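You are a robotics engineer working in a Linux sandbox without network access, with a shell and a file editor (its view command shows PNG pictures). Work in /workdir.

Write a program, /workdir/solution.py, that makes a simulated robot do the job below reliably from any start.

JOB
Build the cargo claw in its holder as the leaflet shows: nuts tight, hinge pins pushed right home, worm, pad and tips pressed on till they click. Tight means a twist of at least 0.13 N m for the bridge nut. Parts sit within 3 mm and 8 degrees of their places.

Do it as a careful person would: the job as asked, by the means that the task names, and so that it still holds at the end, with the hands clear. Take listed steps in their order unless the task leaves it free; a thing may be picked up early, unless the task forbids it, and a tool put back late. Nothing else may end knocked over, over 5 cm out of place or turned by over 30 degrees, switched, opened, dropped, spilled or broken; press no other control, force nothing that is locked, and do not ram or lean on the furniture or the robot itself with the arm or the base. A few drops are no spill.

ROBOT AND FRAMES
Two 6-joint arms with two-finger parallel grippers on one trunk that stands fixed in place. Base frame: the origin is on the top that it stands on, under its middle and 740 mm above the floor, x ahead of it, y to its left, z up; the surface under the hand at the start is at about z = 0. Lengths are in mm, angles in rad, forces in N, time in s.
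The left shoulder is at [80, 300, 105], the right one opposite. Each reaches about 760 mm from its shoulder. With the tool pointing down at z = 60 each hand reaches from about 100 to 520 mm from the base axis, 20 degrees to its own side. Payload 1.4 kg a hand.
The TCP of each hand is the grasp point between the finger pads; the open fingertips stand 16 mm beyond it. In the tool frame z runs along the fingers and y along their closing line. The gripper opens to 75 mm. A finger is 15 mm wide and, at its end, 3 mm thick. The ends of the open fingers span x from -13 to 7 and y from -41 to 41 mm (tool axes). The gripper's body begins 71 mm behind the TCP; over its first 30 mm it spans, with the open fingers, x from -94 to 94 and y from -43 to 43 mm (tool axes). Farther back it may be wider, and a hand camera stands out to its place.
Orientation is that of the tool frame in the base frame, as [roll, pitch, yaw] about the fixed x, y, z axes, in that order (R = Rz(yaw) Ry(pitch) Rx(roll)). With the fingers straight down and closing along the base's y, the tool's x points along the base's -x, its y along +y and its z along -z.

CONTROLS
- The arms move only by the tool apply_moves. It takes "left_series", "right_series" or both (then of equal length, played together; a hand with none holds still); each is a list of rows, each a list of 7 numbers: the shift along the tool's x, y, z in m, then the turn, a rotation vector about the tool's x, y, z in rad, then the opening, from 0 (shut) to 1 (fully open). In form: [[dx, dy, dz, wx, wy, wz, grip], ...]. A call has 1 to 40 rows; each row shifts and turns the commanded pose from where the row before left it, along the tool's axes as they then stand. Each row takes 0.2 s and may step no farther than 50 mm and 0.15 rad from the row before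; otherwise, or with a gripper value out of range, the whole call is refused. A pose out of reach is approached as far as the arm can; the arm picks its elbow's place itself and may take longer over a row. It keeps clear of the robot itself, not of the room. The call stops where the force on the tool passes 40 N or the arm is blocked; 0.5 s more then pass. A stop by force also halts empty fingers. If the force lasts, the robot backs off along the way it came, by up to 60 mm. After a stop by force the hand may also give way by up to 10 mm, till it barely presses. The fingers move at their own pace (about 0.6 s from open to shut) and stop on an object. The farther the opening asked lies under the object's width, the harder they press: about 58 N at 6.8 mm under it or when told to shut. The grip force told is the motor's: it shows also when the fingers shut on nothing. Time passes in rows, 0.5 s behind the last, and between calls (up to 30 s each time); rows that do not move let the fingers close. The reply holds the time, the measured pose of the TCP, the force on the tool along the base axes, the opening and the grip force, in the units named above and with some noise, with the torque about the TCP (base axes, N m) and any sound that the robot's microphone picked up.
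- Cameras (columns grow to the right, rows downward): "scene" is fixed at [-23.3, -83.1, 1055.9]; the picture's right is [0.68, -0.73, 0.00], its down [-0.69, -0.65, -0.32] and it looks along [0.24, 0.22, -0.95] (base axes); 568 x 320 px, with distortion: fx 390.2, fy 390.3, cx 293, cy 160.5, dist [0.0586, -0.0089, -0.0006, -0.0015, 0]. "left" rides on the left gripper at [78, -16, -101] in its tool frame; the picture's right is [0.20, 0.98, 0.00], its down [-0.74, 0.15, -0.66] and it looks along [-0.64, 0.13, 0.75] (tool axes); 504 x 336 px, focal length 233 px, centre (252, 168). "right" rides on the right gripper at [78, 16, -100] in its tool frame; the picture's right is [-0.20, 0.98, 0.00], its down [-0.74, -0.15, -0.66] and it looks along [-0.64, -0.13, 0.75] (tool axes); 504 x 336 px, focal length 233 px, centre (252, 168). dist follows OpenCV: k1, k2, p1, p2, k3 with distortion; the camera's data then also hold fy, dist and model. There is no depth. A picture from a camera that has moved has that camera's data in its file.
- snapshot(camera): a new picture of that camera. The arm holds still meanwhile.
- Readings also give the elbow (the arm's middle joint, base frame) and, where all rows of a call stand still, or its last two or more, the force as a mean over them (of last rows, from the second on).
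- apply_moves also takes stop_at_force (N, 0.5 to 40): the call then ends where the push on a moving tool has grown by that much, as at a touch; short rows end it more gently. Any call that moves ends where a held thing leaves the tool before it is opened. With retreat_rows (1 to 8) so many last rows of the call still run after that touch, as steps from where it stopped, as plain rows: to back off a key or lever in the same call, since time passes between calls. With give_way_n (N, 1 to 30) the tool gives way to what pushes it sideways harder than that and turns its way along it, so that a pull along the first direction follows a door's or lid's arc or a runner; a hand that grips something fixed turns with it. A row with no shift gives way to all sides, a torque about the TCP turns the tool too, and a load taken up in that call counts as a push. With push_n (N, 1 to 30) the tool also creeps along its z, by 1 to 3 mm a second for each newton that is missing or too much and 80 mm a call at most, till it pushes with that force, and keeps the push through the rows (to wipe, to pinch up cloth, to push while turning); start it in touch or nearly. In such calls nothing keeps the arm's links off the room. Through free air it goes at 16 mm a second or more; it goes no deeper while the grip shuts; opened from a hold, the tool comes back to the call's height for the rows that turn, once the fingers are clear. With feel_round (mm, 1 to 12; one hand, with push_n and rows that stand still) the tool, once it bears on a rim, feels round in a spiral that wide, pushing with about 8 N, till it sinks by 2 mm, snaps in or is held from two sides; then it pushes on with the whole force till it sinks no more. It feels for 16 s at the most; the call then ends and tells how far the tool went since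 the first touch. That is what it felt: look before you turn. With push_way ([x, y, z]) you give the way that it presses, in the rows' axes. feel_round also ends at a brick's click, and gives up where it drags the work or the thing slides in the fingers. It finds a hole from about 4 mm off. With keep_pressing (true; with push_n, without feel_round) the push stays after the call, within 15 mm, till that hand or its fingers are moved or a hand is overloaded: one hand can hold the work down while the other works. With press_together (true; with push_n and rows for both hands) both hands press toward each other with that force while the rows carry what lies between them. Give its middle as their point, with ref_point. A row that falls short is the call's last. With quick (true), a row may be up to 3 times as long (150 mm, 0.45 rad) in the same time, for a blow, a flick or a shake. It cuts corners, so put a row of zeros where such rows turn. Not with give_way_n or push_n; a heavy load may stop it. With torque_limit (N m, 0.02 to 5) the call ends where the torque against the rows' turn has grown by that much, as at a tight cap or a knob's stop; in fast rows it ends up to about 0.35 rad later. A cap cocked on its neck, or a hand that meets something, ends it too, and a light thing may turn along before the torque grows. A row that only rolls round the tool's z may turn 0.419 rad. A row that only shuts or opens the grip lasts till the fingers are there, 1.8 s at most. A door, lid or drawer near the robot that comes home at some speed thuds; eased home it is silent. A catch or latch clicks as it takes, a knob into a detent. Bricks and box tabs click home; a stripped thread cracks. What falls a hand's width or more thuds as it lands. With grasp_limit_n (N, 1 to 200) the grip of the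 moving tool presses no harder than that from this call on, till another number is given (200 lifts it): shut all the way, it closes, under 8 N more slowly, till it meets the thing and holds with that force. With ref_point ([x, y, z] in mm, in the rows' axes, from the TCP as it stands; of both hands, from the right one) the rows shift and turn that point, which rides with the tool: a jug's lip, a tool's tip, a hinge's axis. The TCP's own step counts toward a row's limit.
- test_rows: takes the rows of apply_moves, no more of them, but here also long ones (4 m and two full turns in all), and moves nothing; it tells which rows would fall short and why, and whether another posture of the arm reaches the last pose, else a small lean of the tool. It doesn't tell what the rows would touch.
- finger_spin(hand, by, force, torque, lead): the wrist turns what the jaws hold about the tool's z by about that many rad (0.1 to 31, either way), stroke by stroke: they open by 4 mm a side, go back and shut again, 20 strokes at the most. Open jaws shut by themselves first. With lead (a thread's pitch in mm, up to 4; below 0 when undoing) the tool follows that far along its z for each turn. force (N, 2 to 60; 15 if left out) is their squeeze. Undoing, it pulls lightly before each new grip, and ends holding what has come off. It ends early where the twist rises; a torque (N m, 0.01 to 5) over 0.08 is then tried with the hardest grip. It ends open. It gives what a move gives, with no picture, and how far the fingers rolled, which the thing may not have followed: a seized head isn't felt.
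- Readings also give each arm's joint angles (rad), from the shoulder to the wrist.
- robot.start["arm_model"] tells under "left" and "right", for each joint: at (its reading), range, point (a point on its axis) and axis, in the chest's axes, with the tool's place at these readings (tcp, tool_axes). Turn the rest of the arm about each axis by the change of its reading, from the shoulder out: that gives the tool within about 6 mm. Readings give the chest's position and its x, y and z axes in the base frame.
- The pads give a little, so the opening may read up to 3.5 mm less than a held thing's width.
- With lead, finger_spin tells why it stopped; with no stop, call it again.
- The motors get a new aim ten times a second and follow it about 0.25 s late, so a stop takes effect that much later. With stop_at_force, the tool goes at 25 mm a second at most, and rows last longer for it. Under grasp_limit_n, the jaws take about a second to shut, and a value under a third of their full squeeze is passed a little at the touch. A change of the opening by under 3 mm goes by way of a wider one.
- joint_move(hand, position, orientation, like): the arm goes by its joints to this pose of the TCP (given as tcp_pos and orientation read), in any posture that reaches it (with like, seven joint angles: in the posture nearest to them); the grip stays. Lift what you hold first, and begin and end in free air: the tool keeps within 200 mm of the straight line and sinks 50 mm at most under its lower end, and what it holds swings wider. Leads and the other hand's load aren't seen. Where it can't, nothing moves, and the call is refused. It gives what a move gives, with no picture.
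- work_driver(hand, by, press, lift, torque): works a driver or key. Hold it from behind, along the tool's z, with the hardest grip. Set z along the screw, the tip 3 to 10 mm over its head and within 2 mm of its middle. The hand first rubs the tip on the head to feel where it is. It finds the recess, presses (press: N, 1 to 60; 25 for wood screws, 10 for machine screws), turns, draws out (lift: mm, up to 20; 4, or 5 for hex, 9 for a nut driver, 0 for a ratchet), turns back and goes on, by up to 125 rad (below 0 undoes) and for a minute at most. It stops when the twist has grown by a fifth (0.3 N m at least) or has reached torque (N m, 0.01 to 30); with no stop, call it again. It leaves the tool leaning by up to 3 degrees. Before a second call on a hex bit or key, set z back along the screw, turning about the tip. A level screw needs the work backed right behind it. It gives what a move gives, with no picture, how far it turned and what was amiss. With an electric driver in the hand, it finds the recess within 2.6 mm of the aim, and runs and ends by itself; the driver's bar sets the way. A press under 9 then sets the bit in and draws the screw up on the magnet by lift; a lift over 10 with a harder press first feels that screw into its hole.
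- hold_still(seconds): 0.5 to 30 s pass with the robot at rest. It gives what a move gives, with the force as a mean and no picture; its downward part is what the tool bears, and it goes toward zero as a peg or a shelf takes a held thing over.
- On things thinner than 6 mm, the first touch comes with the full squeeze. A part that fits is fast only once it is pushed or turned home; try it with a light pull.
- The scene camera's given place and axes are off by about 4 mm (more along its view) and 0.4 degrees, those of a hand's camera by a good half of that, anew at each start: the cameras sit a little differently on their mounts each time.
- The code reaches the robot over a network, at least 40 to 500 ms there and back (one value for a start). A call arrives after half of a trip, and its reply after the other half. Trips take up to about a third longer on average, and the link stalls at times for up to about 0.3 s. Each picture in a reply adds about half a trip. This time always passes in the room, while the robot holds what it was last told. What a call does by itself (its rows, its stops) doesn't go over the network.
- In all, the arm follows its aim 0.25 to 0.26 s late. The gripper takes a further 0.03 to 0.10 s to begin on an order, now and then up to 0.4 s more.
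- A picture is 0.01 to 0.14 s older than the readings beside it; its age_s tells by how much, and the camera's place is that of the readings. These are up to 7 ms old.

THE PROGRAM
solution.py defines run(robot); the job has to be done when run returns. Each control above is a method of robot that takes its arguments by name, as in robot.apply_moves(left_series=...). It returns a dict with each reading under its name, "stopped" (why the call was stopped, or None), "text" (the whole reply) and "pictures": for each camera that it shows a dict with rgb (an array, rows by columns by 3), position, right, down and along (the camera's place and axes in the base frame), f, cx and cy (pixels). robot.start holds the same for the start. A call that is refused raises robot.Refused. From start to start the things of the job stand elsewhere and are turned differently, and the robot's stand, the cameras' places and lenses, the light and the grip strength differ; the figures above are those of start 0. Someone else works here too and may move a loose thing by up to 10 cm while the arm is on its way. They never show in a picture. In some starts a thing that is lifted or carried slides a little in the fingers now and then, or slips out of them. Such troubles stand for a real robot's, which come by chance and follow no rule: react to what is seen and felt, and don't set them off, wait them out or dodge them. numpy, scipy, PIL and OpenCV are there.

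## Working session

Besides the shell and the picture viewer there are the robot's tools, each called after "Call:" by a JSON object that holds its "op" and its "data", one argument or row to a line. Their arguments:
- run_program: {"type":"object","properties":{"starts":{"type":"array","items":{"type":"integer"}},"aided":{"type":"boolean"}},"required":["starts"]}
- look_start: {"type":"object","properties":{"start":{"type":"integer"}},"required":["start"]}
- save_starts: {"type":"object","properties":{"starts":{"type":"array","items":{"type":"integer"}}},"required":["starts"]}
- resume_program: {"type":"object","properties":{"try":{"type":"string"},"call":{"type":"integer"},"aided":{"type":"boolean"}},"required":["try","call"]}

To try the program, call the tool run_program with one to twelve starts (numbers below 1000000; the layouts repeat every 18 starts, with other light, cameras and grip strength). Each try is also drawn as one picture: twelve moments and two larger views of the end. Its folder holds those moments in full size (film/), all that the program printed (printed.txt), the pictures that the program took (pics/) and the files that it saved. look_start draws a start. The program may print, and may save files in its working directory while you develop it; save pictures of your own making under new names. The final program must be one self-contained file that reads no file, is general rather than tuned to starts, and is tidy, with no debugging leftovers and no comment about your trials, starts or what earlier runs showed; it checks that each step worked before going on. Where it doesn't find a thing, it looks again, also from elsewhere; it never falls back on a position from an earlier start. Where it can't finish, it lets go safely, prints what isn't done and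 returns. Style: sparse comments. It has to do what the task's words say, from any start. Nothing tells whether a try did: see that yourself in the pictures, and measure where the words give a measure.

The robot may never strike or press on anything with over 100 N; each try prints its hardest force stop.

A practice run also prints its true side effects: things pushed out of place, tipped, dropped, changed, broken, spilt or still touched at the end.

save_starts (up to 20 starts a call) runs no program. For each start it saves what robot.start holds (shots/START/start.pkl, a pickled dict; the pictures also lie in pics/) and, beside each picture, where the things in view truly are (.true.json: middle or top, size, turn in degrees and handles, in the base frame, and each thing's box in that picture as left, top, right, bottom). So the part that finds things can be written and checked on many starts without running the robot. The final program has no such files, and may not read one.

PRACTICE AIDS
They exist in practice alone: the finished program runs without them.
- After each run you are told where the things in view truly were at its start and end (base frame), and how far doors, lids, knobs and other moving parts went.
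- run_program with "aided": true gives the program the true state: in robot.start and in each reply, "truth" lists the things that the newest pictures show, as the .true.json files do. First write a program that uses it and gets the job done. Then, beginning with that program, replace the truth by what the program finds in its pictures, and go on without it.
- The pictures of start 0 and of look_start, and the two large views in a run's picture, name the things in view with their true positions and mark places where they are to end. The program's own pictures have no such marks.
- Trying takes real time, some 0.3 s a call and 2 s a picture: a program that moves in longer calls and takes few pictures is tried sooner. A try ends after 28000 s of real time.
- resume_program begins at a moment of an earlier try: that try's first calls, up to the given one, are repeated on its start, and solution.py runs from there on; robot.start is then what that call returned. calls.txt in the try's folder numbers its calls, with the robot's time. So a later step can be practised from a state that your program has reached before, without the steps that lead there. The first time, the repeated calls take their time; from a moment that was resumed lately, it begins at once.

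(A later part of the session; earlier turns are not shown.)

```bash
cd /workdir && cat src/e_parts.py src/f_world.py
```

```text
# ---------------------------------------------------------------- what the things look like

STUD, HINGE = 26.92, (46.02, 0, 63.6)
CLEVISES = [turn_z(45 + 90 * k) for k in range(4)]
SLOTS = [shift(0, 58 * k - 87, 10) for k in range(4)]


def holder_solids():
    solids = [(box(-80, 80, -80, 80, 0, 10, 8.6), "plate"), (box(-51.55, 51.55, -51.55, 51.55, 10, 14.65, 4), "grey"),
              (box(-10.66, 10.66, -13.76, -10.91, 14.65, 34.65), "grey"),
              (box(-10.66, 10.66, 31.39, 33.17, 14.65, 34.65), "grey")]
    for s in (-1, 1):
        solids += [(rod(5.12, 14.65, 77, s * STUD), "post"),
                   (lathe((2.64, 77), (2.64, 96.65), (1.64, 98.65), x=s * STUD), "bright"),
                   (box(s * 10.66, s * 13.68, -13.76, 33.17, 14.65, 34.65), "grey")]
    cheek = [(32.97, 14.65), (58.77, 14.65), (58.77, 70.8), (55.92, 73.65), (35.82, 73.65), (32.97, 70.8)]
    for k, clevis in enumerate(CLEVISES):
        solids += placed(turn_z(90 * k), [(box(52.75, 61.31, -15.24, 15.24, 10, 19.3), "black")])
        solids += placed(clevis, [
            (slab(cheek, 6.19, 12.85), "grey"), (slab(cheek, -12.85, -6.19), "grey"),
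            (box(32.97, 58.77, -6.19, 6.19, 14.65, 51.6), "grey"), (box(56.9, 58.77, -6.19, 6.19, 51.6, 57.5), "grey"),
            (box(32.97, 35.7, -6.19, 6.19, 51.6, 57.5), "grey"),
            (slab(circle(5.08, HINGE[0], HINGE[2]), -12.9, -12), "brass"),
            (slab(circle(2.26, HINGE[0], HINGE[2]), -12.95, -12), "hole")])
    return solids


def servo_solids():
    body = [(box(-9.8, 9.8, -10.1, 30.3, z0, z1), m)
            for z0, z1, m in ((0, 9.25, "black"), (9.25, 26.15, "purple"), (26.15, 37.2, "black"))]
    flanges = [(box(-8.7, 8.7, y0, y1, 26.45, 29), "black") for y0, y1 in ((-17.35, -10.1), (30.3, 37.55))]
    return body + flanges + [(lathe((2.7, 37.2), (2.7, 43), (1.7, 44)), "brass")]


def bridge_solids():
    solids = [(rod(11.5, 0, 11.65), "blue"), (lathe((3.5, 11.65), (3.5, 17), (2.5, 18)), "steel"),
              (box(-STUD, STUD, -3.35, 3.35, 0, 11.2), "blue")]
    for x in (-STUD, STUD):
        solids += [(rod(6.35, 0, 11.45, x), "blue"), (rod(2.4, 10, 11.5, x), "hole")]
    return solids


def pin_solids():
    rims = [(4.2 + 1.5 * np.sin(a), 1.5 * np.sin(a) + 0.02, 1.5 - 1.5 * np.cos(a)) for a in rad(np.linspace(0, 90, 5))]
    head = loft(*[(rect(-half, half, -half, half, r), z) for half, r, inset in rims for z in (inset - 24, -inset)])
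    return placed(turn_y(90), [(head, "orange"), (lathe((2.1, 0), (2.1, 22), (1.1, 23.2)), "steel")])


def finger_solids():
    outlines = ([(-32.6, 8), (-9.6, 8), (-9.6, 24.9), (-30.6, 24.9)], [(-9.6, 0), (9.6, 0), (9.6, 24.9), (-9.6, 24.9)],
                [(-9.6, 24.9), (9.6, 24.9), (29.6, 58.3), (15.6, 58.3)],
                [(15.6, 58.3), (29.6, 58.3), (11.3, 91), (-2, 91), (-2, 88)])
    return [(slab(outline, -6.1, 6.1), "white") for outline in outlines] + [(box(0.8, 9, -4, 4, 91, 101), "white")]


def rack_solids():
    cheeks = [(box(-13.7, 13.7, side * 6.5, side * 12.2, 0, 14.75), "wood") for side in (-1, 1)]
    return [(box(-40, 40, -115, 115, 0, 10, 4), "wood")] + [s for slot in SLOTS for s in placed(slot, cheeks)]


WORM_SOLIDS = [(lathe((9.6, 0), (11.7, 4.2), (11.7, 17.8), (9.75, 21.4)), "cream"),
               (lathe((3.35, 21.4), (3.35, 30.5), (2.3, 32)), "steel")]
BUSH_SOLIDS = [(rod(7.65, 0, 10), "brass"), (rod(4.1, -0.05, 10.05), "hole")]
NUT_SOLIDS = [(rod(4.5, 0, 4.5), "mirror"), (rod(8.45, 4.5, 13.9), "mirror"), (rod(8.45, 13.9, 14), "bright"),
              (rod(2.46, -0.05, 14.05), "hole")]
PAD_SOLIDS = [(lathe((10.8, 0), (11.05, 12.7), (8, 16)), "black")]
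TIP_SOLIDS = [(loft((square(7.35), 0), (square(7.55), 16.3), (square(6.1), 20)), "red")]


def jaw_solids(side):
    """One jaw, with its pad at y = 0."""
    layers = [(rect(back, front, side * inner, side * outer), z) for z, back, front, inner, outer in (
        (14, -3.74, 5.95, -0.24, 2.62), (8, -11.36, 5.41, 0.06, 4.05), (0, -19.78, 5.47, 0.46, 5.46),
        (-11.92, -30.6, 5.57, 1.06, 7.45), (-49.72, -62, 5.86, 2.95, 23), (-70, -94, 5.9, 3, 23))]
    return [(loft(a, b), "jaw") for a, b in zip(layers, layers[1:])]


JAWS = {side: Shape(jaw_solids(side)) for side in (-1, 1)}
PALM = Shape([(box(-90, 14, -43, 43, -100, -56), "jaw")])
HAND_BODY = surface([
    (box(-94, 6, -43, 43, -84, -70), "jaw"), (rod(33, -205, -78, -44), "jaw"),
    (box(70, 102, -33, 33, -125, -93), "jaw"), (box(-16, 80, -22, 22, -138, -116), "jaw")], 10)
PINCH = np.array([0.5, 0, 10])


def pointing(heading, lean):
    """A tool that points down with its jaws' slopes toward heading, and leans that way."""
    return turn_z(heading) @ turn_y(180 - lean)


def grips(width, points, headings=(0,), cost=0.0, leans=range(-35, 46, 5)):
    """Tool poses in a part's frame, each with the part's width there and a cost."""
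    return [(shift(*point) @ pointing(heading, lean) @ shift(*-PINCH), width, cost + 0.2 * k + ((lean - 10) / 35) ** 2)
            for k, point in enumerate(points) for heading in headings for lean in leans]


def folds(n, turn=turn_z):
    return [turn(360 * k / n) for k in range(n)]


class Kind:
    """A sort of thing: its shape and leading tints, the turns that leave it the same, its grips and ways of lying."""

    def __init__(self, name, solids, key, turns, holds=(), count=1, rests=(), headings=range(0, 360, 20)):
        self.name, self.shape, self.key, self.count = name, Shape(solids), tint_set(key), count
        self.turns, self.round = np.array(turns), len(turns) > 4
        self.middle = (self.shape.V.min(0) + self.shape.V.max(0)) / 2
        self.radius = norm(self.shape.V - self.middle, axis=1).max()
        self.rests, self.upright = [], shift(z=-self.shape.V[:, 2].min())
        for rest in (np.eye(4), *rests):
            rest = moved(rest, -UP * apply(rest, self.shape.V)[:, 2].min())
            alike = sum(angle(rest[2, :3], turn[:3, :3] @ rest[2, :3]) < 1 for turn in turns)
            self.rests += [turn_z(heading) @ rest for heading in headings if heading < 360 / alike]
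        if holds:
            holds = [hold for hold in holds if self.shape.distances(apply(hold[0], HAND_BODY)).min() > 2]
            self.grips, self.widths, self.costs = (np.array(column) for column in zip(*holds))
            self.points = surface(solids, 4)


HOLDER = Kind("holder", holder_solids(), "dark", folds(1), headings=range(-40, 41, 10))
RACK = Kind("rack", rack_solids(), "wood brass", folds(2), headings=range(0, 180, 10))
SERVO = Kind("servo", servo_solids(), "dark purple", folds(1),
             grips(20, [(0, y, 34) for y in (10, 15, 5, 0, 20)], (90, 270)) + grips(40.6, [(0, 10.1, 38.8)], (0, 180), 2.5))
WORM = Kind("worm", WORM_SOLIDS, "light", folds(24), grips(23.4, [(0, 0, 13), (0, 0, 17)]))
BUSH = Kind("bush", BUSH_SOLIDS, "brass", folds(24), grips(15.6, [(0, 0, 9.5)]))
BRIDGE = Kind("bridge", bridge_solids(), "blue", folds(2), grips(23.2, [(0, 0, 9.8)]) + grips(66.7, [(0, 0, 9.8)], (90,), 5))
NUT = Kind("nut", NUT_SOLIDS, "light", folds(24), grips(17, [(0, 0, 12)]), 2)
PAD = Kind("pad", PAD_SOLIDS, "dark", folds(24), grips(22, [(0, 0, 10)]))
FINGER = Kind("finger", finger_solids(), "light", folds(1),
              grips(12, [(11, 0, 42), (17, 0, 51), (21, 0, 60), (15, 0, 71), (9, 0, 82)], (0, 180)), 4, headings=())
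PIN = Kind("pin", pin_solids(), "orange", folds(4, turn_x), grips(11.8, [(x, 0, 3.8) for x in (-14, -18, -21)], (0, 180)), 4)
TIP = Kind("tip", TIP_SOLIDS, "red", folds(4), grips(15, [(0, 0, 11)]), 4)
PARTS = [SERVO, WORM, BUSH, BRIDGE, NUT, PAD, FINGER, PIN, TIP]
# ---------------------------------------------------------------- where the things are

def lying(kind, T, mm, deg, sink=0.01):
    """Covariance of a thing that rests at T and is unsure in its place and heading alone."""
    A = adjoint(frame(T[:3, :3].T))
    return A @ spread([mm, mm, sink], [0.01, 0.01, 0.01 if kind.round and abs(T[2, 2]) > 0.9 else deg]) @ A.T


class Thing:
    """A shape with an uncertain pose on the table, on another thing or in a hand."""

    def __init__(self, belief, kind, T, cov):
        self.belief, self.kind, self.block = belief, kind, belief.add(0, 0)
        self.shape, self.middle, self.radius = kind.shape, kind.middle, kind.radius
        self.seat = self.width = self.grip = self.exit = None
        self.score, self.shown = 1, 0
        self.put(None, T, cov)

    def put(self, parent, T, cov):
        self.parent, self.origin = parent, T
        self.belief.reset(self.block, cov)

    def local(self):
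        return self.origin @ twist(self.belief.x[self.block])

    def place(self):
        """The pose, and its world twist per change of the belief."""
        W, G = self.parent.place() if self.parent else (np.eye(4), np.zeros((6, len(self.belief.x))))
        W = W @ self.local()
        G[:, self.block] = adjoint(W)
        return W, G

    def centre(self):
        return apply(self.pose(), self.middle)

    def gap(self, other):
        return norm(self.centre() - other.centre())

    def pose(self):
        if self.parent is None:
            return self.local()
        return (self.parent.tool() if isinstance(self.parent, Arm) else self.parent.pose()) @ self.local()


class View:
    """A fresh picture of a hand camera, in which things can be measured."""

    def __init__(self, arm, things, pic=None):
        self.arm, self.things, self.belief = arm, things, arm.belief
        self.pic = pic or arm.snapshot()
        FITS.clear()  #dev

    def hand(self):
        T = inv(self.arm.lens_pose())
        return [(PALM, T)] + [(JAWS[s], T @ shift(0, s * self.arm.width / 2)) for s in JAWS]

    def others(self, thing, T):
        """The hand, and the things that lie before or behind the one at T."""
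        eye, items = inv(self.arm.camera()[0]), self.hand()
        P = apply(T, thing.middle)
        for other in self.things:
            if other is not thing:
                U = eye @ other.pose()
                Q = apply(U, other.middle)
                if rad(angle(P, Q)) < 1.2 * (thing.radius / norm(P) + other.radius / norm(Q)) + 0.05:
                    items.append((other.shape, U))
        return items

    def blur(self, thing, T):
        """Covariance of what a model's flaws make of a fitted pose; depth is the least sure."""
        P = apply(T, thing.middle)
        along, scale = T[:3, :3].T @ unit(P), norm(P) / self.pic.f
        cov = spread(0.15 * scale + 0.03, np.degrees(0.2 * scale / thing.radius))
        cov[:3, :3] += np.outer(along, along) * ((0.8 if thing.kind in PARTS else 0.12) * scale * norm(P) / thing.radius) ** 2
        A = adjoint(shift(*thing.middle))
        return A @ cov @ A.T

    def haze(self, part, T):
        """Covariance for what one picture hardly tells of a small part: its distance, and its tilt toward the camera."""
        P, A, cov = apply(T, part.middle), adjoint(shift(*part.middle)), np.zeros((6, 6))
        along = np.outer(*[unit(P) @ T[:3, :3]] * 2)
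        cov[:3, :3], cov[3:, 3:] = along * (norm(P) / 12) ** 2, (np.eye(3) - along) * (2.5 * norm(P) / self.pic.f / part.radius) ** 2
        return A @ cov @ A.T

    def spacing(self, thing, T):
        return float(np.clip(thing.radius * self.pic.f / norm(apply(T, thing.middle)) / 25, 1.3, 3))

    def fit(self, thing, slack=0):
        """Fits a thing about where it is believed to be, give or take a further covariance."""
        (C, eye), (W, G) = self.arm.camera(), thing.place()
        H, T = adjoint(inv(W)) @ (G - eye), inv(C) @ W
        cov, P = H @ self.belief.P @ H.T + self.blur(thing, T) + slack, apply(T, thing.middle)
        J = (np.eye(3) - np.outer(unit(P), unit(P))) @ T[:3, :3] @ np.c_[np.eye(3), -skew(thing.middle)]
        reach = 3 * np.sqrt(np.linalg.eigvalsh(J @ cov @ J.T)[-1]) * self.pic.f / max(P[2], 30)
        step = self.spacing(thing, T)
        if reach > 5:
            fit = search_fit(self.pic, thing.shape, T, cov, self.others(thing, T), min(reach, 60), step=step)
        else:
            fit = Fit(self.pic, thing.shape, T, cov, self.others(thing, T), step=step)
        fit.H, fit.change = H, untwist(inv(T) @ fit.T)
        fit.before = cov + self.haze(thing, T) * (thing.kind in PARTS)
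        fit.shown, fit.tinted, _, _, fit.bare = self.likeness(thing.kind, fit.T, self.others(thing, fit.T))
        fit.alike = fit.count > 15 and (fit.tinted > 0.5 or (fit.score > 0.55 and fit.bare < 0.35))
        return fit

    def take(self, fit):
        """Learns from a fit; the less so, the farther the linear model has had to stretch."""
        stretch = min(0.3, 2 * norm(fit.change[3:]) + norm(fit.change[:3]) / 300)
        after = inv(inv(fit.before) + fit.info)
        self.belief.absorb(fit.H, fit.before, after @ np.linalg.solve(fit.cov, fit.change), after + stretch ** 2 * (fit.before - after))
        return stretch

    def measure(self, thing, score=0.45, surprise=6.0, again=True):
        """Fits a thing and, if the fit is good, learns from it."""
        fit = self.fit(thing)
        fit.good = fit.alike and fit.score > score and fit.surprise < surprise
        if again: FITS.append((thing, fit))  #dev
        if fit.good and self.take(fit) > 0.08 and again:
            self.measure(thing, score, surprise, False)
        return fit

    def measure_jaws(self):
        """Learns from the sight of the jaws' blades how the camera sits on the hand."""
        blades = Shape([s for side in JAWS for s in placed(shift(0, side * self.arm.width / 2), JAWS[side].solids[:4])])
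        T, H = inv(self.arm.lens_pose()), np.zeros((6, len(self.belief.x)))
        H[:, self.arm.mount] = -adjoint(inv(T))
        cov = H @ self.belief.P @ H.T + spread(0.15, 0.1)
        fit = search_fit(self.pic, blades, T, cov, [(PALM, T)], 14)
        if fit.score > 0.45 and fit.surprise < 6:
            self.belief.absorb(H, cov, untwist(inv(T) @ fit.T), fit.cov)
        return fit

    def sees(self, thing, margin=0):
        P = apply(inv(self.arm.camera()[0]) @ thing.pose(), thing.middle)
        return 40 < P[2] and norm(P) < 560 and self.pic.inside(self.pic.project(P), -margin * thing.radius * self.pic.f / P[2])

    def covered(self, things=None):
        """The pixels that the hand and the known things account for."""
        eye, mask = inv(self.arm.camera()[0]), np.zeros(self.pic.rgb.shape[:2], np.uint8)
        for shape, T in self.hand() + [(thing.shape, eye @ thing.pose()) for thing in (self.things if things is None else things)]:
            for V, _ in shape.solids:
                P = apply(T, V)
                if P[:, 2].min() > 20:
                    cv2.fillConvexPoly(mask, cv2.convexHull(np.round(self.pic.project(P)).astype(np.int32)), 1)
        return grown(mask, 2)

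    def likeness(self, kind, T, others=(), covered=None):
        """How much of a thing at T is in sight, how much of that has its tints, how much of its surroundings
        is table, the middle of its leading tints, and how much of its place is table."""
        P = apply(T, kind.shape.V)
        grid = self.pic.window(P)
        if grid.size < 18 or P[:, 2].min() < 20:
            return 0, 0, 0, None, 0
        rays, (u, v) = self.pic.rays(grid.reshape(-1, 2)), np.moveaxis(grid, -1, 0)
        depth, solid, _ = kind.shape.cast(T, rays)
        body, material = np.isfinite(depth).reshape(u.shape), kind.shape.material[solid].reshape(u.shape)
        plain = (first_hits(others, rays)[0] >= depth).reshape(u.shape) if covered is None else ~covered[v, u]
        tint, core, ring = self.pic.tints[v, u], grown(body, -1) & plain, grown(body, 3) & ~grown(body, 1) & plain
        leading = body & plain & (SHOWS[material] & kind.key).any(-1) & ~SHOWS[material, 0]
        if not core.any() or not leading.any():
            return 0, 0, 0, None, 0
        shown = (body & plain).sum() / body.sum() * self.pic.inside(self.pic.project(P), 0).mean()
        clean, bare = (tint[ring] == 0).sum() / (ring.sum() + 1), (tint[core] == 0).mean()
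        return shown, SHOWS[material, tint][core].mean(), clean, grid[leading].mean(0), bare

    def ground(self, uv, height):
        """The point at some height that a pixel shows."""
        C = self.arm.camera()[0]
        ray = C[:3, :3] @ self.pic.rays(np.asarray(uv, float))
        return C[:3, 3] + ray * (height - C[2, 3]) / min(ray[2], -0.05)

    def patches(self, kind, covered):
        """Middles of the unexplained patches that have a kind's tints and about its size."""
        mask = grown(grown(kind.key[self.pic.tints] & ~covered, -1), 1)
        _, _, boxes, middles = cv2.connectedComponentsWithStats(mask.astype(np.uint8))
        eye = self.arm.camera()[0][:3, 3]
        for (_, _, width, height, area), uv in zip(boxes[1:], middles[1:]):
            spot = self.ground(uv, 10)
            scale = norm(spot - eye) / self.pic.f / norm(self.pic.rays(uv))
            if norm(spot - eye) < min(520, 2 * eye[2]) and spot[0] > -40 and area > 15:
                if 0.3 < np.sqrt(area) * scale / kind.radius and max(width, height) * scale / kind.radius < 3.6:
                    yield uv

    def doubt(self, W):
        """Covariance of the camera's pose, as it shows in a thing at W."""
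        H = adjoint(inv(W)) @ self.arm.camera()[1]
        return H @ self.belief.P @ H.T

    def guesses(self, kind, uv, covered):
        """The best fits of a kind, in any of its ways of lying, to the patch at uv."""
        C, rough = self.arm.camera()[0], []
        for rest in kind.rests:
            middle = apply(rest, kind.middle)
            W = moved(rest, self.ground(uv, middle[2]) - middle)
            for last in (False, False, True)[kind in PARTS:]:
                shown, tinted, clean, at, _ = self.likeness(kind, inv(C) @ W, covered=covered)
                if at is not None and not last:
                    W = moved(W, self.ground(uv, middle[2]) - self.ground(at, middle[2]))
            rough.append((tinted * clean * (shown > 0.4), W))
        for rating, W in sorted(rough, key=lambda pair: -pair[0])[:3]:
            if rating > 0.3:
                probe, T = Thing(Belief(), kind, W, 0), inv(C) @ W
                cov = lying(kind, W, 3 + kind.radius / 6, 10, 1) + self.doubt(W)
                fit = search_fit(self.pic, kind.shape, T, cov, self.others(probe, T), 5 + kind.radius / 6, step=self.spacing(probe, T))
                shown, tinted, clean = self.likeness(kind, fit.T, covered=covered)[:3]
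                if shown > 0.6 and fit.count > 18 and fit.score > 0.55 and fit.score * tinted * clean > (0.5 if kind in PARTS else 0.36):
                    found, middle = C @ fit.T, apply(W, kind.middle)
                    turn = rot(UP * rotvec(found[:3, :3] @ W[:3, :3].T)) @ W[:3, :3]
                    spot = self.ground(self.pic.project(apply(fit.T, kind.middle)), middle[2])
                    yield fit.score * tinted * clean, kind, frame(turn, spot - turn @ kind.middle)

    def adopt(self, kind, W):
        """Adds a thing at W if the picture bears it out."""
        thing = Thing(self.belief, kind, W, lying(kind, W, 15, 5))
        if self.measure(thing, 0.55, 4.5).good:
            self.things[:] = [old for old in self.things if old.parent or old.gap(thing) > 0.5 * min(kind.radius, old.radius)]
            self.things.append(thing)

    def discover(self, kinds, near=None):
        covered, eye = self.covered(), inv(self.arm.camera()[0])
        found = [guess for kind in kinds for uv in self.patches(kind, covered)
                 if near is None or norm(self.ground(uv, 10) - near) < 640 for guess in self.guesses(kind, uv, covered)]
        taken = []
        for _, kind, W in sorted(found, key=lambda guess: -guess[0]):
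            P = apply(eye @ W, kind.middle)
            if all(rad(angle(P, other)) > 0.8 * radius / norm(other) for other, radius in taken):
                taken.append((P, kind.radius))
                self.adopt(kind, W)

    def discover_fingers(self, rack):
        for slot in SLOTS:
            poses = rack.pose() @ slot @ RACK.turns
            probes = [Thing(self.belief, FINGER, W, lying(FINGER, W, 1.5, 1.5, 0.2) + spread(0.01, 1)) for W in poses
                      if not any(old.kind is FINGER and norm(old.pose()[:3, 3] - W[:3, 3]) < 20 for old in self.things)]
            fits = [(self.fit(probe), probe) for probe in probes if self.sees(probe)]
            fit, probe = max(fits, key=lambda pair: pair[0].score * pair[0].tinted, default=(None, None))
            if fit and fit.shown > 0.6 and fit.score > 0.5 and fit.tinted > 0.7:
                self.take(fit)
                self.things.append(probe)

    def study(self):
        """Measures the known things in sight, forgets loose ones that are gone, and adds new ones."""
        for thing in sorted(self.things, key=lambda thing: -thing.radius):
            if thing.parent is None and self.sees(thing, thing.kind not in PARTS) and (thing.kind not in PARTS or self.sure()):
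                fit = self.measure(thing)
                if thing.kind in PARTS and not fit.good and fit.shown > 0.75 and fit.bare > 0.5:
                    self.things.remove(thing)
        for kind in (HOLDER, RACK):
            if not any(thing.kind is kind for thing in self.things):
                self.discover([kind])
        for thing in list(self.things):
            if thing.kind is RACK and self.sure():
                self.discover_fingers(thing)
            if thing.kind is HOLDER and self.sure():
                self.discover(PARTS, thing.centre())

    def sure(self):
        """Whether the camera's tilt is known well enough to tell small things apart by their places."""
        return np.trace(self.doubt(np.eye(4))[3:5, 3:5]) < rad(1.2) ** 2
```

```bash
cd /workdir && cat src/g_space.py src/h_bench.py src/i_plan.py
```

```text
# ---------------------------------------------------------------- free space and ways through it

JAW_POINTS = {side: np.vstack([surface(JAWS[side].solids, 4.5), box(-3, 5.9, 0, 2.6 * side, 15.9, 16)]) for side in JAWS}
GIRTH = 38


def hand_points(width):
    return np.vstack([HAND_BODY] + [JAW_POINTS[s] + [0, s * width / 2, 0] for s in JAWS])


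class Terrain:
    """Height maps of the obstacles, grown by each of a few margins for the hand and for the arm's links.
    The claw's fingers overhang, so the hand is tested against their true shape."""

    MARGINS, LINK_MARGINS = (1, 2.5, 5, 10, 20), (5, 20)
    CORNER, SIZE = np.array([-300, -1000]), (1200, 2000)

    def __init__(self, solids, fingers):
        bulges = [apply(T, V) for T in fingers for V, _ in FINGER.shape.solids]
        self.fingers, self.beside_finger = fingers, self.heights(bulges, [20])[20]
        self.maps = self.heights(solids, self.MARGINS) | self.heights(solids + bulges, np.add(self.LINK_MARGINS, GIRTH))

    def heights(self, solids, widths):
        maps = {width: np.zeros(self.SIZE, np.int16) for width in widths}
        for V in sorted(solids, key=lambda V: V[:, 2].max()):
            outline = cv2.convexHull(np.round(8 * (V[:, :2] - self.CORNER)[:, ::-1]).astype(np.int32))
            for width, heights in maps.items():
                top = int(4 * (V[:, 2].max() + width))
                cv2.fillConvexPoly(heights, outline, top, shift=3)
                cv2.polylines(heights, [outline], True, top, int(2 * width), shift=3)
        return {width: heights.ravel() for width, heights in maps.items()}

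    def clearance(self, X, margins, girth, floor):
        """The widest margin that each set of balls keeps; from the table it keeps floor times as much."""
        at = np.clip(X[..., :2] - self.CORNER + 0.5, 0, np.subtract(self.SIZE, 1)).astype(np.int32)
        cell, z = at[..., 0] * self.SIZE[1] + at[..., 1], 4 * X[..., 2]
        clear, open_ = np.zeros(len(X)), np.arange(len(X))
        for margin in margins:
            heights = np.maximum(self.maps[girth + margin][cell[open_]], 4 * (girth + max(1.5, floor * margin)))
            open_ = open_[(z[open_] > heights).all(1)]
            clear[open_] = margin
        if not girth:
            row, point = np.nonzero((z < self.beside_finger[cell]) & (clear > 0)[:, None])
            for T in self.fingers if len(row) else ():
                gaps = FINGER.shape.distances(apply(inv(T), X[row, point]))
                np.minimum.at(clear, row, gaps * (gaps > 1.3))
        return clear

    def around(self, arm, Q, points, floor=0.0):
        """The clearance of the forearm, and of points that ride with the tool, at each set of angles."""
        clear, share = np.zeros(len(Q)), np.linspace(0, 1, 9)[:, None]
        for first in range(0, len(Q), 200):
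            q = Q[first:first + 200]
            P = arm.link.points(q)
            motor = P[:, 2:] - 52 * (spin(2, q[:, 0]) @ spin(1, q[:, 1:4].sum(1)))[:, None, :, 0]
            links = np.concatenate([P[:, 1:2] + share * (P[:, 2:3] - P[:, 1:2]), P[:, 3:], motor], 1)
            clear[first:first + 200] = np.minimum(self.clearance(apply(arm.tool(q), points), self.MARGINS, 0, floor),
                                                  self.clearance(links, self.LINK_MARGINS, GIRTH, floor))
        return clear

    def route(self, arm, goal, points, rng):
        """Angles to pass on the way to goal, each with the least clearance of its leg."""
        ends = np.array([arm.q, goal])
        high = np.c_[ends[:, 0], [[-0.2, 1.1, 1.6]] * 2, ends[:, 4:]]
        vias = [ends + (high - ends) * share for share in (0.15, 0.35, 0.6, 1)]
        vias += [arm.within_limits(arm.joints_for(moved(arm.tool(ends), UP * rise))) for rise in (20, 45, 80)]
        vias = np.vstack(vias)
        vias = np.vstack([vias, np.repeat(vias, 2, axis=0) + rng.normal(0, 0.2, (2 * len(vias), 6))])
        vias = vias[arm.link.room(vias) > 0]
        nodes = np.vstack([ends, vias[self.around(arm, vias, points) > 0]])
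        length = norm((nodes[:, None] - nodes) * [400, 400, 300, 240, 190, 110], axis=2)
        cost, clear = length + 120, {}
        while True:
            before = dijkstra(cost, indices=0, return_predecessors=True)[1]
            if before[1] < 0:
                return []
            path = [1]
            while path[0]:
                path.insert(0, before[path[0]])
            legs = list(zip(path, path[1:]))
            if all(leg in clear for leg in legs):
                return [(nodes[b], clear[a, b]) for a, b in legs]
            for a, b in set(legs) - set(clear):
                n = int(length[a, b] / 12) + 2
                c = self.around(arm, nodes[a] + (nodes[b] - nodes[a]) * (np.arange(n)[:, None] + 0.5) / n, points, 3)
                clear[a, b] = c.min()
                # Only the first steps may graze something, if the arm already stands that close.
                excused = min(np.argmax(np.r_[c, 1] > 0), 4) * (a == 0)
                risk = length[a, b] * np.mean((20 / np.maximum(c, 1)) ** 1.3 - 1) + 3000 * excused
                cost[a, b] = 0 if (c == 0).sum() > excused else cost[a, b] + risk
# ---------------------------------------------------------------- looking about

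STANCES = np.array([turn_z(way) @ turn_y(-tilt) @ pointing(roll - way, 0) for tilt in (0, 15, 30, 45, 60)
                    for way in range(0, 360, 30 if tilt else 360) for roll in range(0, 360, 20)])
CELLS = np.moveaxis(np.mgrid[0:900:10, -1000:1000:10, 0:1][..., 0], 0, -1) + np.array([5.0, 5, 0])
NEAR, AJAR = 430, 12


class Bench:
    """The two arms, and what they know of the table."""

    def __init__(self, robot):
        self.robot, self.belief, self.rng = robot, Belief(), np.random.default_rng(1)
        self.arms = [Arm(robot, name, self.belief) for name in ("left", "right")]
        self.things, self.active, self.hands = [], None, self.arms
        self.seen, self.table, self.wood = np.zeros((3, *CELLS.shape[:2]), bool)
        sides = [arm.tool()[1, 3] for arm in self.arms]
        self.ends = [min(sides[1] - 90, -NEAR), max(sides[0] + 90, NEAR)]

    def all(self, kind):
        return [thing for thing in self.things if thing.kind is kind]

    def loose(self, kind):
        return [thing for thing in self.all(kind) if thing.parent is None]

    def surroundings(self):
        """Solids that stand for the trunk, the arms' feet and all that has not been seen to be bare table."""
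        solids = [rod(53, 0, 60), rod(42, 0, 105), box(-300, 24, -24, 24, 0, 1000)]
        solids += [rod(52, 0, 150, *arm.link.base[:2]) for arm in self.arms]
        solids += [box(-300, 900, -1000, self.ends[0], 0, 1000), box(-300, 900, self.ends[1], 1000, 0, 1000)]
        if not (self.all(HOLDER) and self.all(RACK)):
            solids.append(box(150, NEAR, -1000, 1000, 0, 112))
        elif len(self.all(FINGER)) < FINGER.count:
            solids.append(apply(self.all(RACK)[0].pose(), box(-36, 36, -98, 98, 0, 112)))
        free = self.table | (CELLS[..., 0] < NEAR)
        for thing in self.things:
            if thing.parent is None:
                V = apply(thing.pose(), thing.shape.V)[:, 1::-1] - CELLS[0, 0, 1::-1]
                free |= grown(cv2.fillConvexPoly(np.uint8(free) * 0, cv2.convexHull(np.int32(V / 10 + 0.5)), 1), 2)
        free = grown(grown(free, 4), -4)
        fronts = 10 * np.argmin(np.vstack([free[:, ::2] & free[:, 1::2], np.zeros(100, bool)]), axis=0)
        for x, y in zip(fronts, range(-1000, 1000, 20)):
            # Behind the holder stands the leaflet, which leans back.
            leans = any(abs(y - holder.centre()[1]) < 220 for holder in self.all(HOLDER))
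            steps = [(x + 0.55 * z, z + 20) for z in range(0, 241, 15)] if leans else [(x, 255)]
            solids += [box(front, 900, y, y + 20, 0, top) for front, top in steps]
        return solids

    def terrain(self, arm, without=None, ghosts=()):
        """What an arm must keep clear of, less one thing and with some (kind, pose) that are not there yet."""
        items = [(thing.kind, thing.pose()) for thing in self.things if thing not in (without, arm.held)] + list(ghosts)
        solids = [apply(T, V) for kind, T in items if kind is not FINGER for V, _ in kind.shape.solids]
        other = self.arms[arm is self.arms[0]]
        q = self.parked(other)
        links = other.link.points(q)[1:, None] + rod(45, -45, 0)[::3]
        solids += [apply(other.tool(q), hand_points(AJAR)), links.reshape(-1, 3)]
        return Terrain(self.surroundings() + solids, [T for kind, T in items if kind is FINGER])

    def load_points(self, arm, width):
        points = hand_points(width)[::2]
        return np.vstack([points, apply(arm.held.local(), arm.held.kind.points)]) if arm.held else points

    def parked(self, arm):
        return np.array([0.15 * np.sign(arm.link.base[1]), -0.45, 1.25, 1.6, 0, 0])

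    def use(self, arm):
        """Parks the arm that worked last, if it is not this one."""
        if self.active not in (None, arm):
            self.travel(self.active, self.parked(self.active), AJAR)
        if arm not in (None, self.active):
            arm.sync(arm.q)
        self.active = arm

    def travel(self, arm, goal, opening=None):
        self.use(arm)
        terrain, points = self.terrain(arm), self.load_points(arm, max(arm.width, opening or 0))
        legs = terrain.route(arm, goal, points, self.rng)
        if not legs:
            # The hand may stand closer to something than a route is allowed to come.
            back = arm.line(moved(arm.tool(), 20 * unit(UP - arm.tool()[:3, 2])))
            if arm.link.room(back).min() > -0.03 and terrain.around(arm, arm.q[None], points)[0] < 5:
                arm.follow(back, 35)
            legs = terrain.route(arm, goal, points, self.rng)
        if not legs:
            raise Setback("there is no free way")
        log("  travel", arm.name, [float(c) for _, c in legs])  #dev
        for k, (q, clear) in enumerate(legs):
            late = k == 0 and len(legs) > 1 and clear < 20
            if not arm.follow([q], np.interp(clear, [2.5, 20], [70, 220]), None if late else opening, 0):
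                raise Setback("the arm was stopped on its way")
        arm.sync(arm.aim)

    def wake(self):
        """Raises both hands, and lets each camera learn its mount from the sight of its jaws."""
        for arm in self.arms:
            rise = arm.link.solve(moved(arm.link.pose(arm.q), 70 * UP))
            parked = self.parked(arm)
            arm.follow([arm.within_limits(rise), np.r_[rise[0], parked[1:]]], rest=0)
            arm.follow([parked], rest=4)
            for opening in (arm.WIDEST, 40, AJAR):
                arm.wait(2, opening)
                View(arm, self.things).measure_jaws()

    def look(self, arm):
        """Takes a picture and learns what it shows of the table."""
        view = View(arm, self.things)
        view.study()
        eye = view.arm.camera()[0]
        P = apply(inv(eye), CELLS.reshape(-1, 3)).reshape(CELLS.shape)
        uv, covered, far = view.pic.project(P), view.covered(), norm(P, axis=2)
        shown = view.pic.inside(uv) & (P[..., 2] > 0) & (far < 1.75 * eye[2, 3])
        u, v = np.round(uv[shown]).astype(int).T
        self.table[shown] |= ~covered[v, u] & (view.pic.tints[v, u] == 0)
        self.wood[shown] |= grown(RACK.key[view.pic.tints] & ~covered, -2)[v, u]
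        if view.sure() == bool(self.all(HOLDER)):
            plain = ~grown(view.covered(()), 12)[v, u] & view.pic.inside(uv[shown], 18)
            self.seen[shown] |= plain & (far[shown] < 470) & (far[shown] > 1.05 * eye[2, 3])
        rows = CELLS[0, self.table[:60].sum(0) > 8, 1].tolist()
        self.ends = [min([self.ends[0], *rows]), max([self.ends[1], *rows])]
        return view

    def look_at(self, point, distance, arms=None, unlike=()):
        """Looks at a point from above, if possible not from the directions in unlike. Returns the view, or None."""
        choices = []
        for arm in arms or self.hands:
            spot = apply(arm.lens, distance * unit([0, -0.2, 1]))
            poses = frame(STANCES[:, :3, :3], point - STANCES[:, :3, :3] @ spot)
            Q = arm.joints_for(poses)
            keep = arm.link.room(Q) > 0.08
            keep[keep] = self.terrain(arm).around(arm, Q[keep], self.load_points(arm, arm.width), 3) >= 20
            for q, eye in zip(Q[keep], poses[keep] @ arm.lens):
                sight = unit(point - eye[:3, 3])
                cost = (angle(sight, -UP) / 30) ** 2 + 0.5 * norm((q - arm.q) * [1, 1, 1, 1, 1, 0.5]) + abs(q[4]) / 2
                cost += 1.5 * (arm is not self.active) + sum(max(0, 4 - angle(sight, old) / 10) for old in unlike)
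                choices.append((cost, arm, q, sight))
        if not choices:
            return None
        _, arm, q, sight = min(choices, key=lambda choice: choice[0])
        self.travel(arm, q, None if arm.held else AJAR)
        view = self.look(arm)
        view.sight = sight
        return view

    def search(self, centre, done, looks=40):
        """Looks over the unseen table, outward from centre, until done()."""
        reach, off = np.min([norm(CELLS - arm.link.base, axis=2) for arm in self.hands], 0), norm((CELLS - centre)[..., :2], axis=2)
        within = (reach < 640) & (reach > 90) & (norm(CELLS, axis=2) > 60) & (CELLS[..., 0] < 640) & (off < 700)
        aimed = np.zeros_like(self.seen)
        while looks and not done():
            wanted = ~self.seen * (CELLS[..., 1] > self.ends[0] - 60) * (CELLS[..., 1] < self.ends[1] + 60)
            wanted = within / (1 + (off / 300) ** 2) * (wanted + 30 * self.wood * (not self.all(RACK)))
            gain = cv2.GaussianBlur(wanted, (0, 0), 8, borderType=cv2.BORDER_CONSTANT) * (wanted > 0) * ~aimed
            if gain.max() < 0.004:
                return
            spot = CELLS.reshape(-1, 3)[gain.argmax()]
            aimed |= norm(CELLS - spot, axis=2) < 70
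            view = any(self.look_at(spot, distance) for distance in (310, 400, 230))
            log("search", spot, view, "%.3f" % gain.max(), len(self.things))  #dev
            looks -= view

    def look_round(self, point, distances, arms=None, done=lambda: False):
        """Looks at a point from one side after another, until done(). Returns the number of looks."""
        sights = []
        for distance in distances:
            view = None if done() else self.look_at(point, distance, arms, sights)
            sights += [view.sight] if view else []
        return len(sights)

    def survey(self):
        """Finds the holder and the rack, gauges both arms on the holder, then finds the parts."""
        for _ in range(2):
            self.seen[:] = False
            self.search(np.array([300.0, 0, 0]), lambda: self.all(HOLDER) and self.all(RACK))
        if not (self.all(HOLDER) and self.all(RACK)):
            raise Setback("the holder or the rack was not found")
        self.holder, self.rack = self.all(HOLDER)[0], self.all(RACK)[0]
        self.hands = [arm for arm in sorted(self.arms, key=lambda arm: arm is not self.active)
                      if self.look_round(self.holder.centre(), (200, 260, 200), [arm]) > 1]
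        self.look_round(self.rack.centre(), (290, 250, 330, 290), done=lambda: len(self.all(FINGER)) == FINGER.count)
        self.search(self.holder.centre(), lambda: all(len(self.all(kind)) >= kind.count for kind in PARTS))
# ---------------------------------------------------------------- choosing grips

Ledge = namedtuple("Ledge", "depth room centre")
Stance = namedtuple("Stance", "cost turn out")
Move = namedtuple("Move", "cost arm part seat hold width out put")
NO_MOVE = Move(np.inf, *[None] * 7)
WIDE, LOOSE, HOVER = 14, 4, 10


class Seat:
    """Where the hand leaves a part: its pose on a parent, the ledges that it may catch on (how far short of home,
    the room to either side and the middle of that room), the forces to press it home with, how far it then sinks
    by itself, and the play that it has there. The gate is the first narrow ledge."""

    def __init__(self, kind, parent, T, ledges=(), presses=(5,), clicks=False, sinks=0, way=-UP, nose=(0, 0, 0),
                 turns=None, play=spread([0.3, 0.3, 0.15], 0.4)):
        self.kind, self.parent, self.T, self.part = kind, parent, T, None
        self.ledges = [Ledge(depth, np.array([x, y], float), np.r_[centre or 0, 0]) for depth, x, y, *centre in ledges]
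        self.gate = next((ledge for ledge in self.ledges if ledge.room.min() < 2), None)
        self.entry = ledges[0][0] if ledges else 0
        self.presses, self.clicks, self.sinks, self.play = presses, clicks, sinks, play
        self.own_axes, self.nose = np.vstack([np.eye(3)[np.equal(way, 0)], way]), np.array(nose, float)
        self.turns = kind.turns if turns is None else turns

    def pose(self):
        return self.parent.pose() @ self.T if self.parent else self.T

    def axes(self):
        """Two directions across the part's way, and that way."""
        return self.own_axes @ self.pose()[:3, :3].T

    def way(self):
        return self.axes()[2]


class Planner(Bench):
    """Chooses arms, grips and the order of like parts."""

    def ease(self, arm, terrain, poses, points, least=0.07):
        """A cost for each tool pose that grows near the joints' ends and near obstacles."""
        Q = arm.joints_for(poses)
        room, cost = arm.link.room(Q), np.full(len(Q), np.inf)
        tilt = np.degrees(np.arccos(np.clip(-poses[:, 2, 2], -1, 1)))
        ok = (room > least) & (tilt < 68)
        clear, awkward = terrain.around(arm, Q[ok], points), 0.5 * Q[ok, 4] ** 2 + np.maximum(tilt[ok] - 46, 0) / 5
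        cost[ok] = np.where(clear > 0, 0.12 / room[ok] + 3.5 / np.maximum(clear, 1) + awkward, np.inf)
        return cost

    def stances(self, arm, terrain, kind, W, turns, grips, opening, lift, least=0.07):
        """For each grip, the best way to stand at a part at W, to move it by lift, and to leave it."""
        poses = (W @ turns @ grips[:, None]).reshape(-1, 4, 4)
        points, body = hand_points(opening)[::2], apply(W, kind.shape.V)
        cost = self.ease(arm, terrain, poses, points, least)
        for share in (1, 0.5):
            ok = np.isfinite(cost)
            cost[ok] = np.maximum(cost[ok], 0.6 * self.ease(arm, terrain, moved(poses[ok], share * lift), points, least))
        leaving, outs = np.full(len(poses), np.inf), np.zeros((len(poses), 3))
        for slant in (0, 0.5, 1, 2):
            ok = np.flatnonzero(np.isfinite(cost) & (leaving > 0.4 + slant / 2))
            ways = (1 - slant) * UP - slant * poses[ok, :3, 2]
            ways /= norm(ways, axis=1)[:, None]
            tip = np.einsum("nij,nj->ni", apply(poses[ok], points), ways).min(1)
            out = ways * ((ways @ body.T).max(1) - tip + 9)[:, None]
            effort = np.max([self.ease(arm, terrain, moved(poses[ok], share * out), points, least) for share in (0.3, 0.65, 1)], 0)
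            effort = 0.3 * effort + slant / 2 + norm(out, axis=1) / 200
            better = effort < leaving[ok]
            leaving[ok[better]], outs[ok[better]] = effort[better], out[better]
        near = norm(apply(poses, HAND_BODY[::8])[..., :2] - arm.link.base[:2], axis=2).min(1)
        cost += leaving + np.clip((130 - near) / 30, 0, 3)
        for name, T, penalty in self.shunned:
            if name == arm.name:
                cost[(abs(poses - T)[:, :3] < [0.15, 0.15, 0.15, 8]).all((1, 2))] += penalty
        cost, outs = cost.reshape(len(grips), -1), outs.reshape(len(grips), -1, 3)
        return [Stance(cost[g, k], turns[k], outs[g, k]) for g, k in enumerate(cost.argmin(1))]

    def lift(self, part):
        return UP * (HOVER + 22 if part.kind is FINGER else 22) if part.exit is None else part.exit

    def moves(self, parts, seats, ghosts=()):
        """The best move of each part to each seat, with room left for parts in the seats called ghosts."""
        kind, best = seats[0].kind, {}
        for arm in self.hands:
            plain = self.terrain(arm)
            for width in np.unique(kind.widths):
                grips, costs = kind.grips[kind.widths == width], kind.costs[kind.widths == width]
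                picks = [self.stances(arm, self.terrain(arm, part) if part in self.things else plain, kind, part.pose(),
                                      kind.turns, grips, width + WIDE, self.lift(part)) for part in parts]
                used = np.flatnonzero(np.isfinite([[stance.cost for stance in pick] for pick in picks]).any(0))
                for seat in seats if len(used) else ():
                    others = [(kind, other.pose()) for other in ghosts if other is not seat]
                    puts = self.stances(arm, self.terrain(arm, None, others) if others else plain, kind, seat.pose(), seat.turns,
                                        grips[used], width + LOOSE, -seat.way() * (seat.entry + HOVER))
                    for (part, pick), (g, put) in itertools.product(zip(parts, picks), zip(used, puts)):
                        cost = costs[g] + pick[g].cost + 1.5 * put.cost + 0.3 * (arm is not self.active)
                        if cost < best.get((part, seat), NO_MOVE).cost:
                            best[part, seat] = Move(cost, arm, part, seat, pick[g].turn @ grips[g], width, pick[g].out,
                                                    seat.pose() @ put.turn @ grips[g])
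        return {pair: best.get(pair, NO_MOVE) for pair in itertools.product(parts, seats)}

    def next_pair(self, parts, seats):
        """Shares out the parts among the seats; returns the pair that would be hardest to do last."""
        cost = {pair: min(move.cost, 40) for pair, move in self.moves(parts, seats, seats).items()}
        shares = [list(zip(chosen, order)) for chosen in itertools.combinations(parts, min(len(parts), len(seats)))
                  for order in itertools.permutations(seats, len(chosen))]
        log("  costs", np.array([[cost[p, s] for s in seats] for p in parts]).round(1).tolist())  #dev
        return max(min(shares, key=lambda pairs: sum(cost[pair] ** 2 for pair in pairs)), key=cost.get)

    def allowed(self, move):
        """Asks the robot's own guard about both ends of a move."""
        self.use(move.arm)
        for T, away in ((move.part.pose() @ move.hold, 0), (move.put, -move.seat.way() * (move.seat.entry + HOVER))):
            if not move.arm.admits(moved(T, away)):
                self.shunned.append((move.arm.name, T, np.inf))
                return False
        return True

    def plan(self, part, seat):
        """The best move of a part to a seat that the robot allows."""
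        for _ in range(10):
            move = self.moves([part], [seat])[part, seat]
            if move is NO_MOVE or self.allowed(move):
                return move
        return NO_MOVE

    def spots(self, kind):
        """For a few places on bare table, the roomiest and handiest first, a seat for each heading."""
        taken = np.vstack([apply(thing.pose(), thing.shape.V)[::3, :2] for thing in self.things if not thing.parent])
        plate = apply(self.holder.pose(), surface(HOLDER.shape.solids[:1], 20))[:, :2]
        cells = CELLS[::2, ::2][(self.table & (CELLS[..., 0] > 110) & (CELLS[..., 0] < NEAR - 30))[::2, ::2]]
        room = norm(cells[:, None, :2] - np.vstack([taken, plate]), axis=2).min(1) - kind.radius
        reach = np.array([norm(cells - arm.link.base, axis=1) for arm in self.hands])
        worth = np.where((room > 22) & (reach.min(0) > 170), np.minimum(room, 60) - reach.max(0) / 5, -np.inf)
        headings = (0,) if kind.round else range(0, 360 // (1 if kind is PIN else len(kind.turns)), 30)
        for _ in range(8):
            if np.isfinite(worth.max()):
                spot = cells[worth.argmax()]
                worth[norm(cells - spot, axis=1) < 90] = -np.inf
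                yield [Seat(kind, None, shift(*spot) @ turn_z(heading) @ kind.upright) for heading in headings]

    def relay(self, part, seat):
        """The move to the best stop on the table on the way to a seat, with the cost of both legs."""
        best = np.inf, None
        for k, stops in enumerate(self.spots(part.kind)):
            first = self.moves([part], stops)
            stops = [stop for stop in stops if first[part, stop] is not NO_MOVE]
            probes = [Thing(Belief(), part.kind, stop.pose(), 0) for stop in stops]
            second = self.moves(probes, [seat]) if stops else {}
            costs = [(first[part, stop].cost + second[probe, seat].cost, stop) for stop, probe in zip(stops, probes)]
            best = min([best, *costs], key=lambda pair: pair[0])
            log("  relay", np.round([c for c, _ in costs], 1))  #dev
            if best[0] < 9 + 3 * k:
                break
        move = self.plan(part, best[1]) if best[1] else NO_MOVE
        return move if move is NO_MOVE else move._replace(cost=best[0])
```

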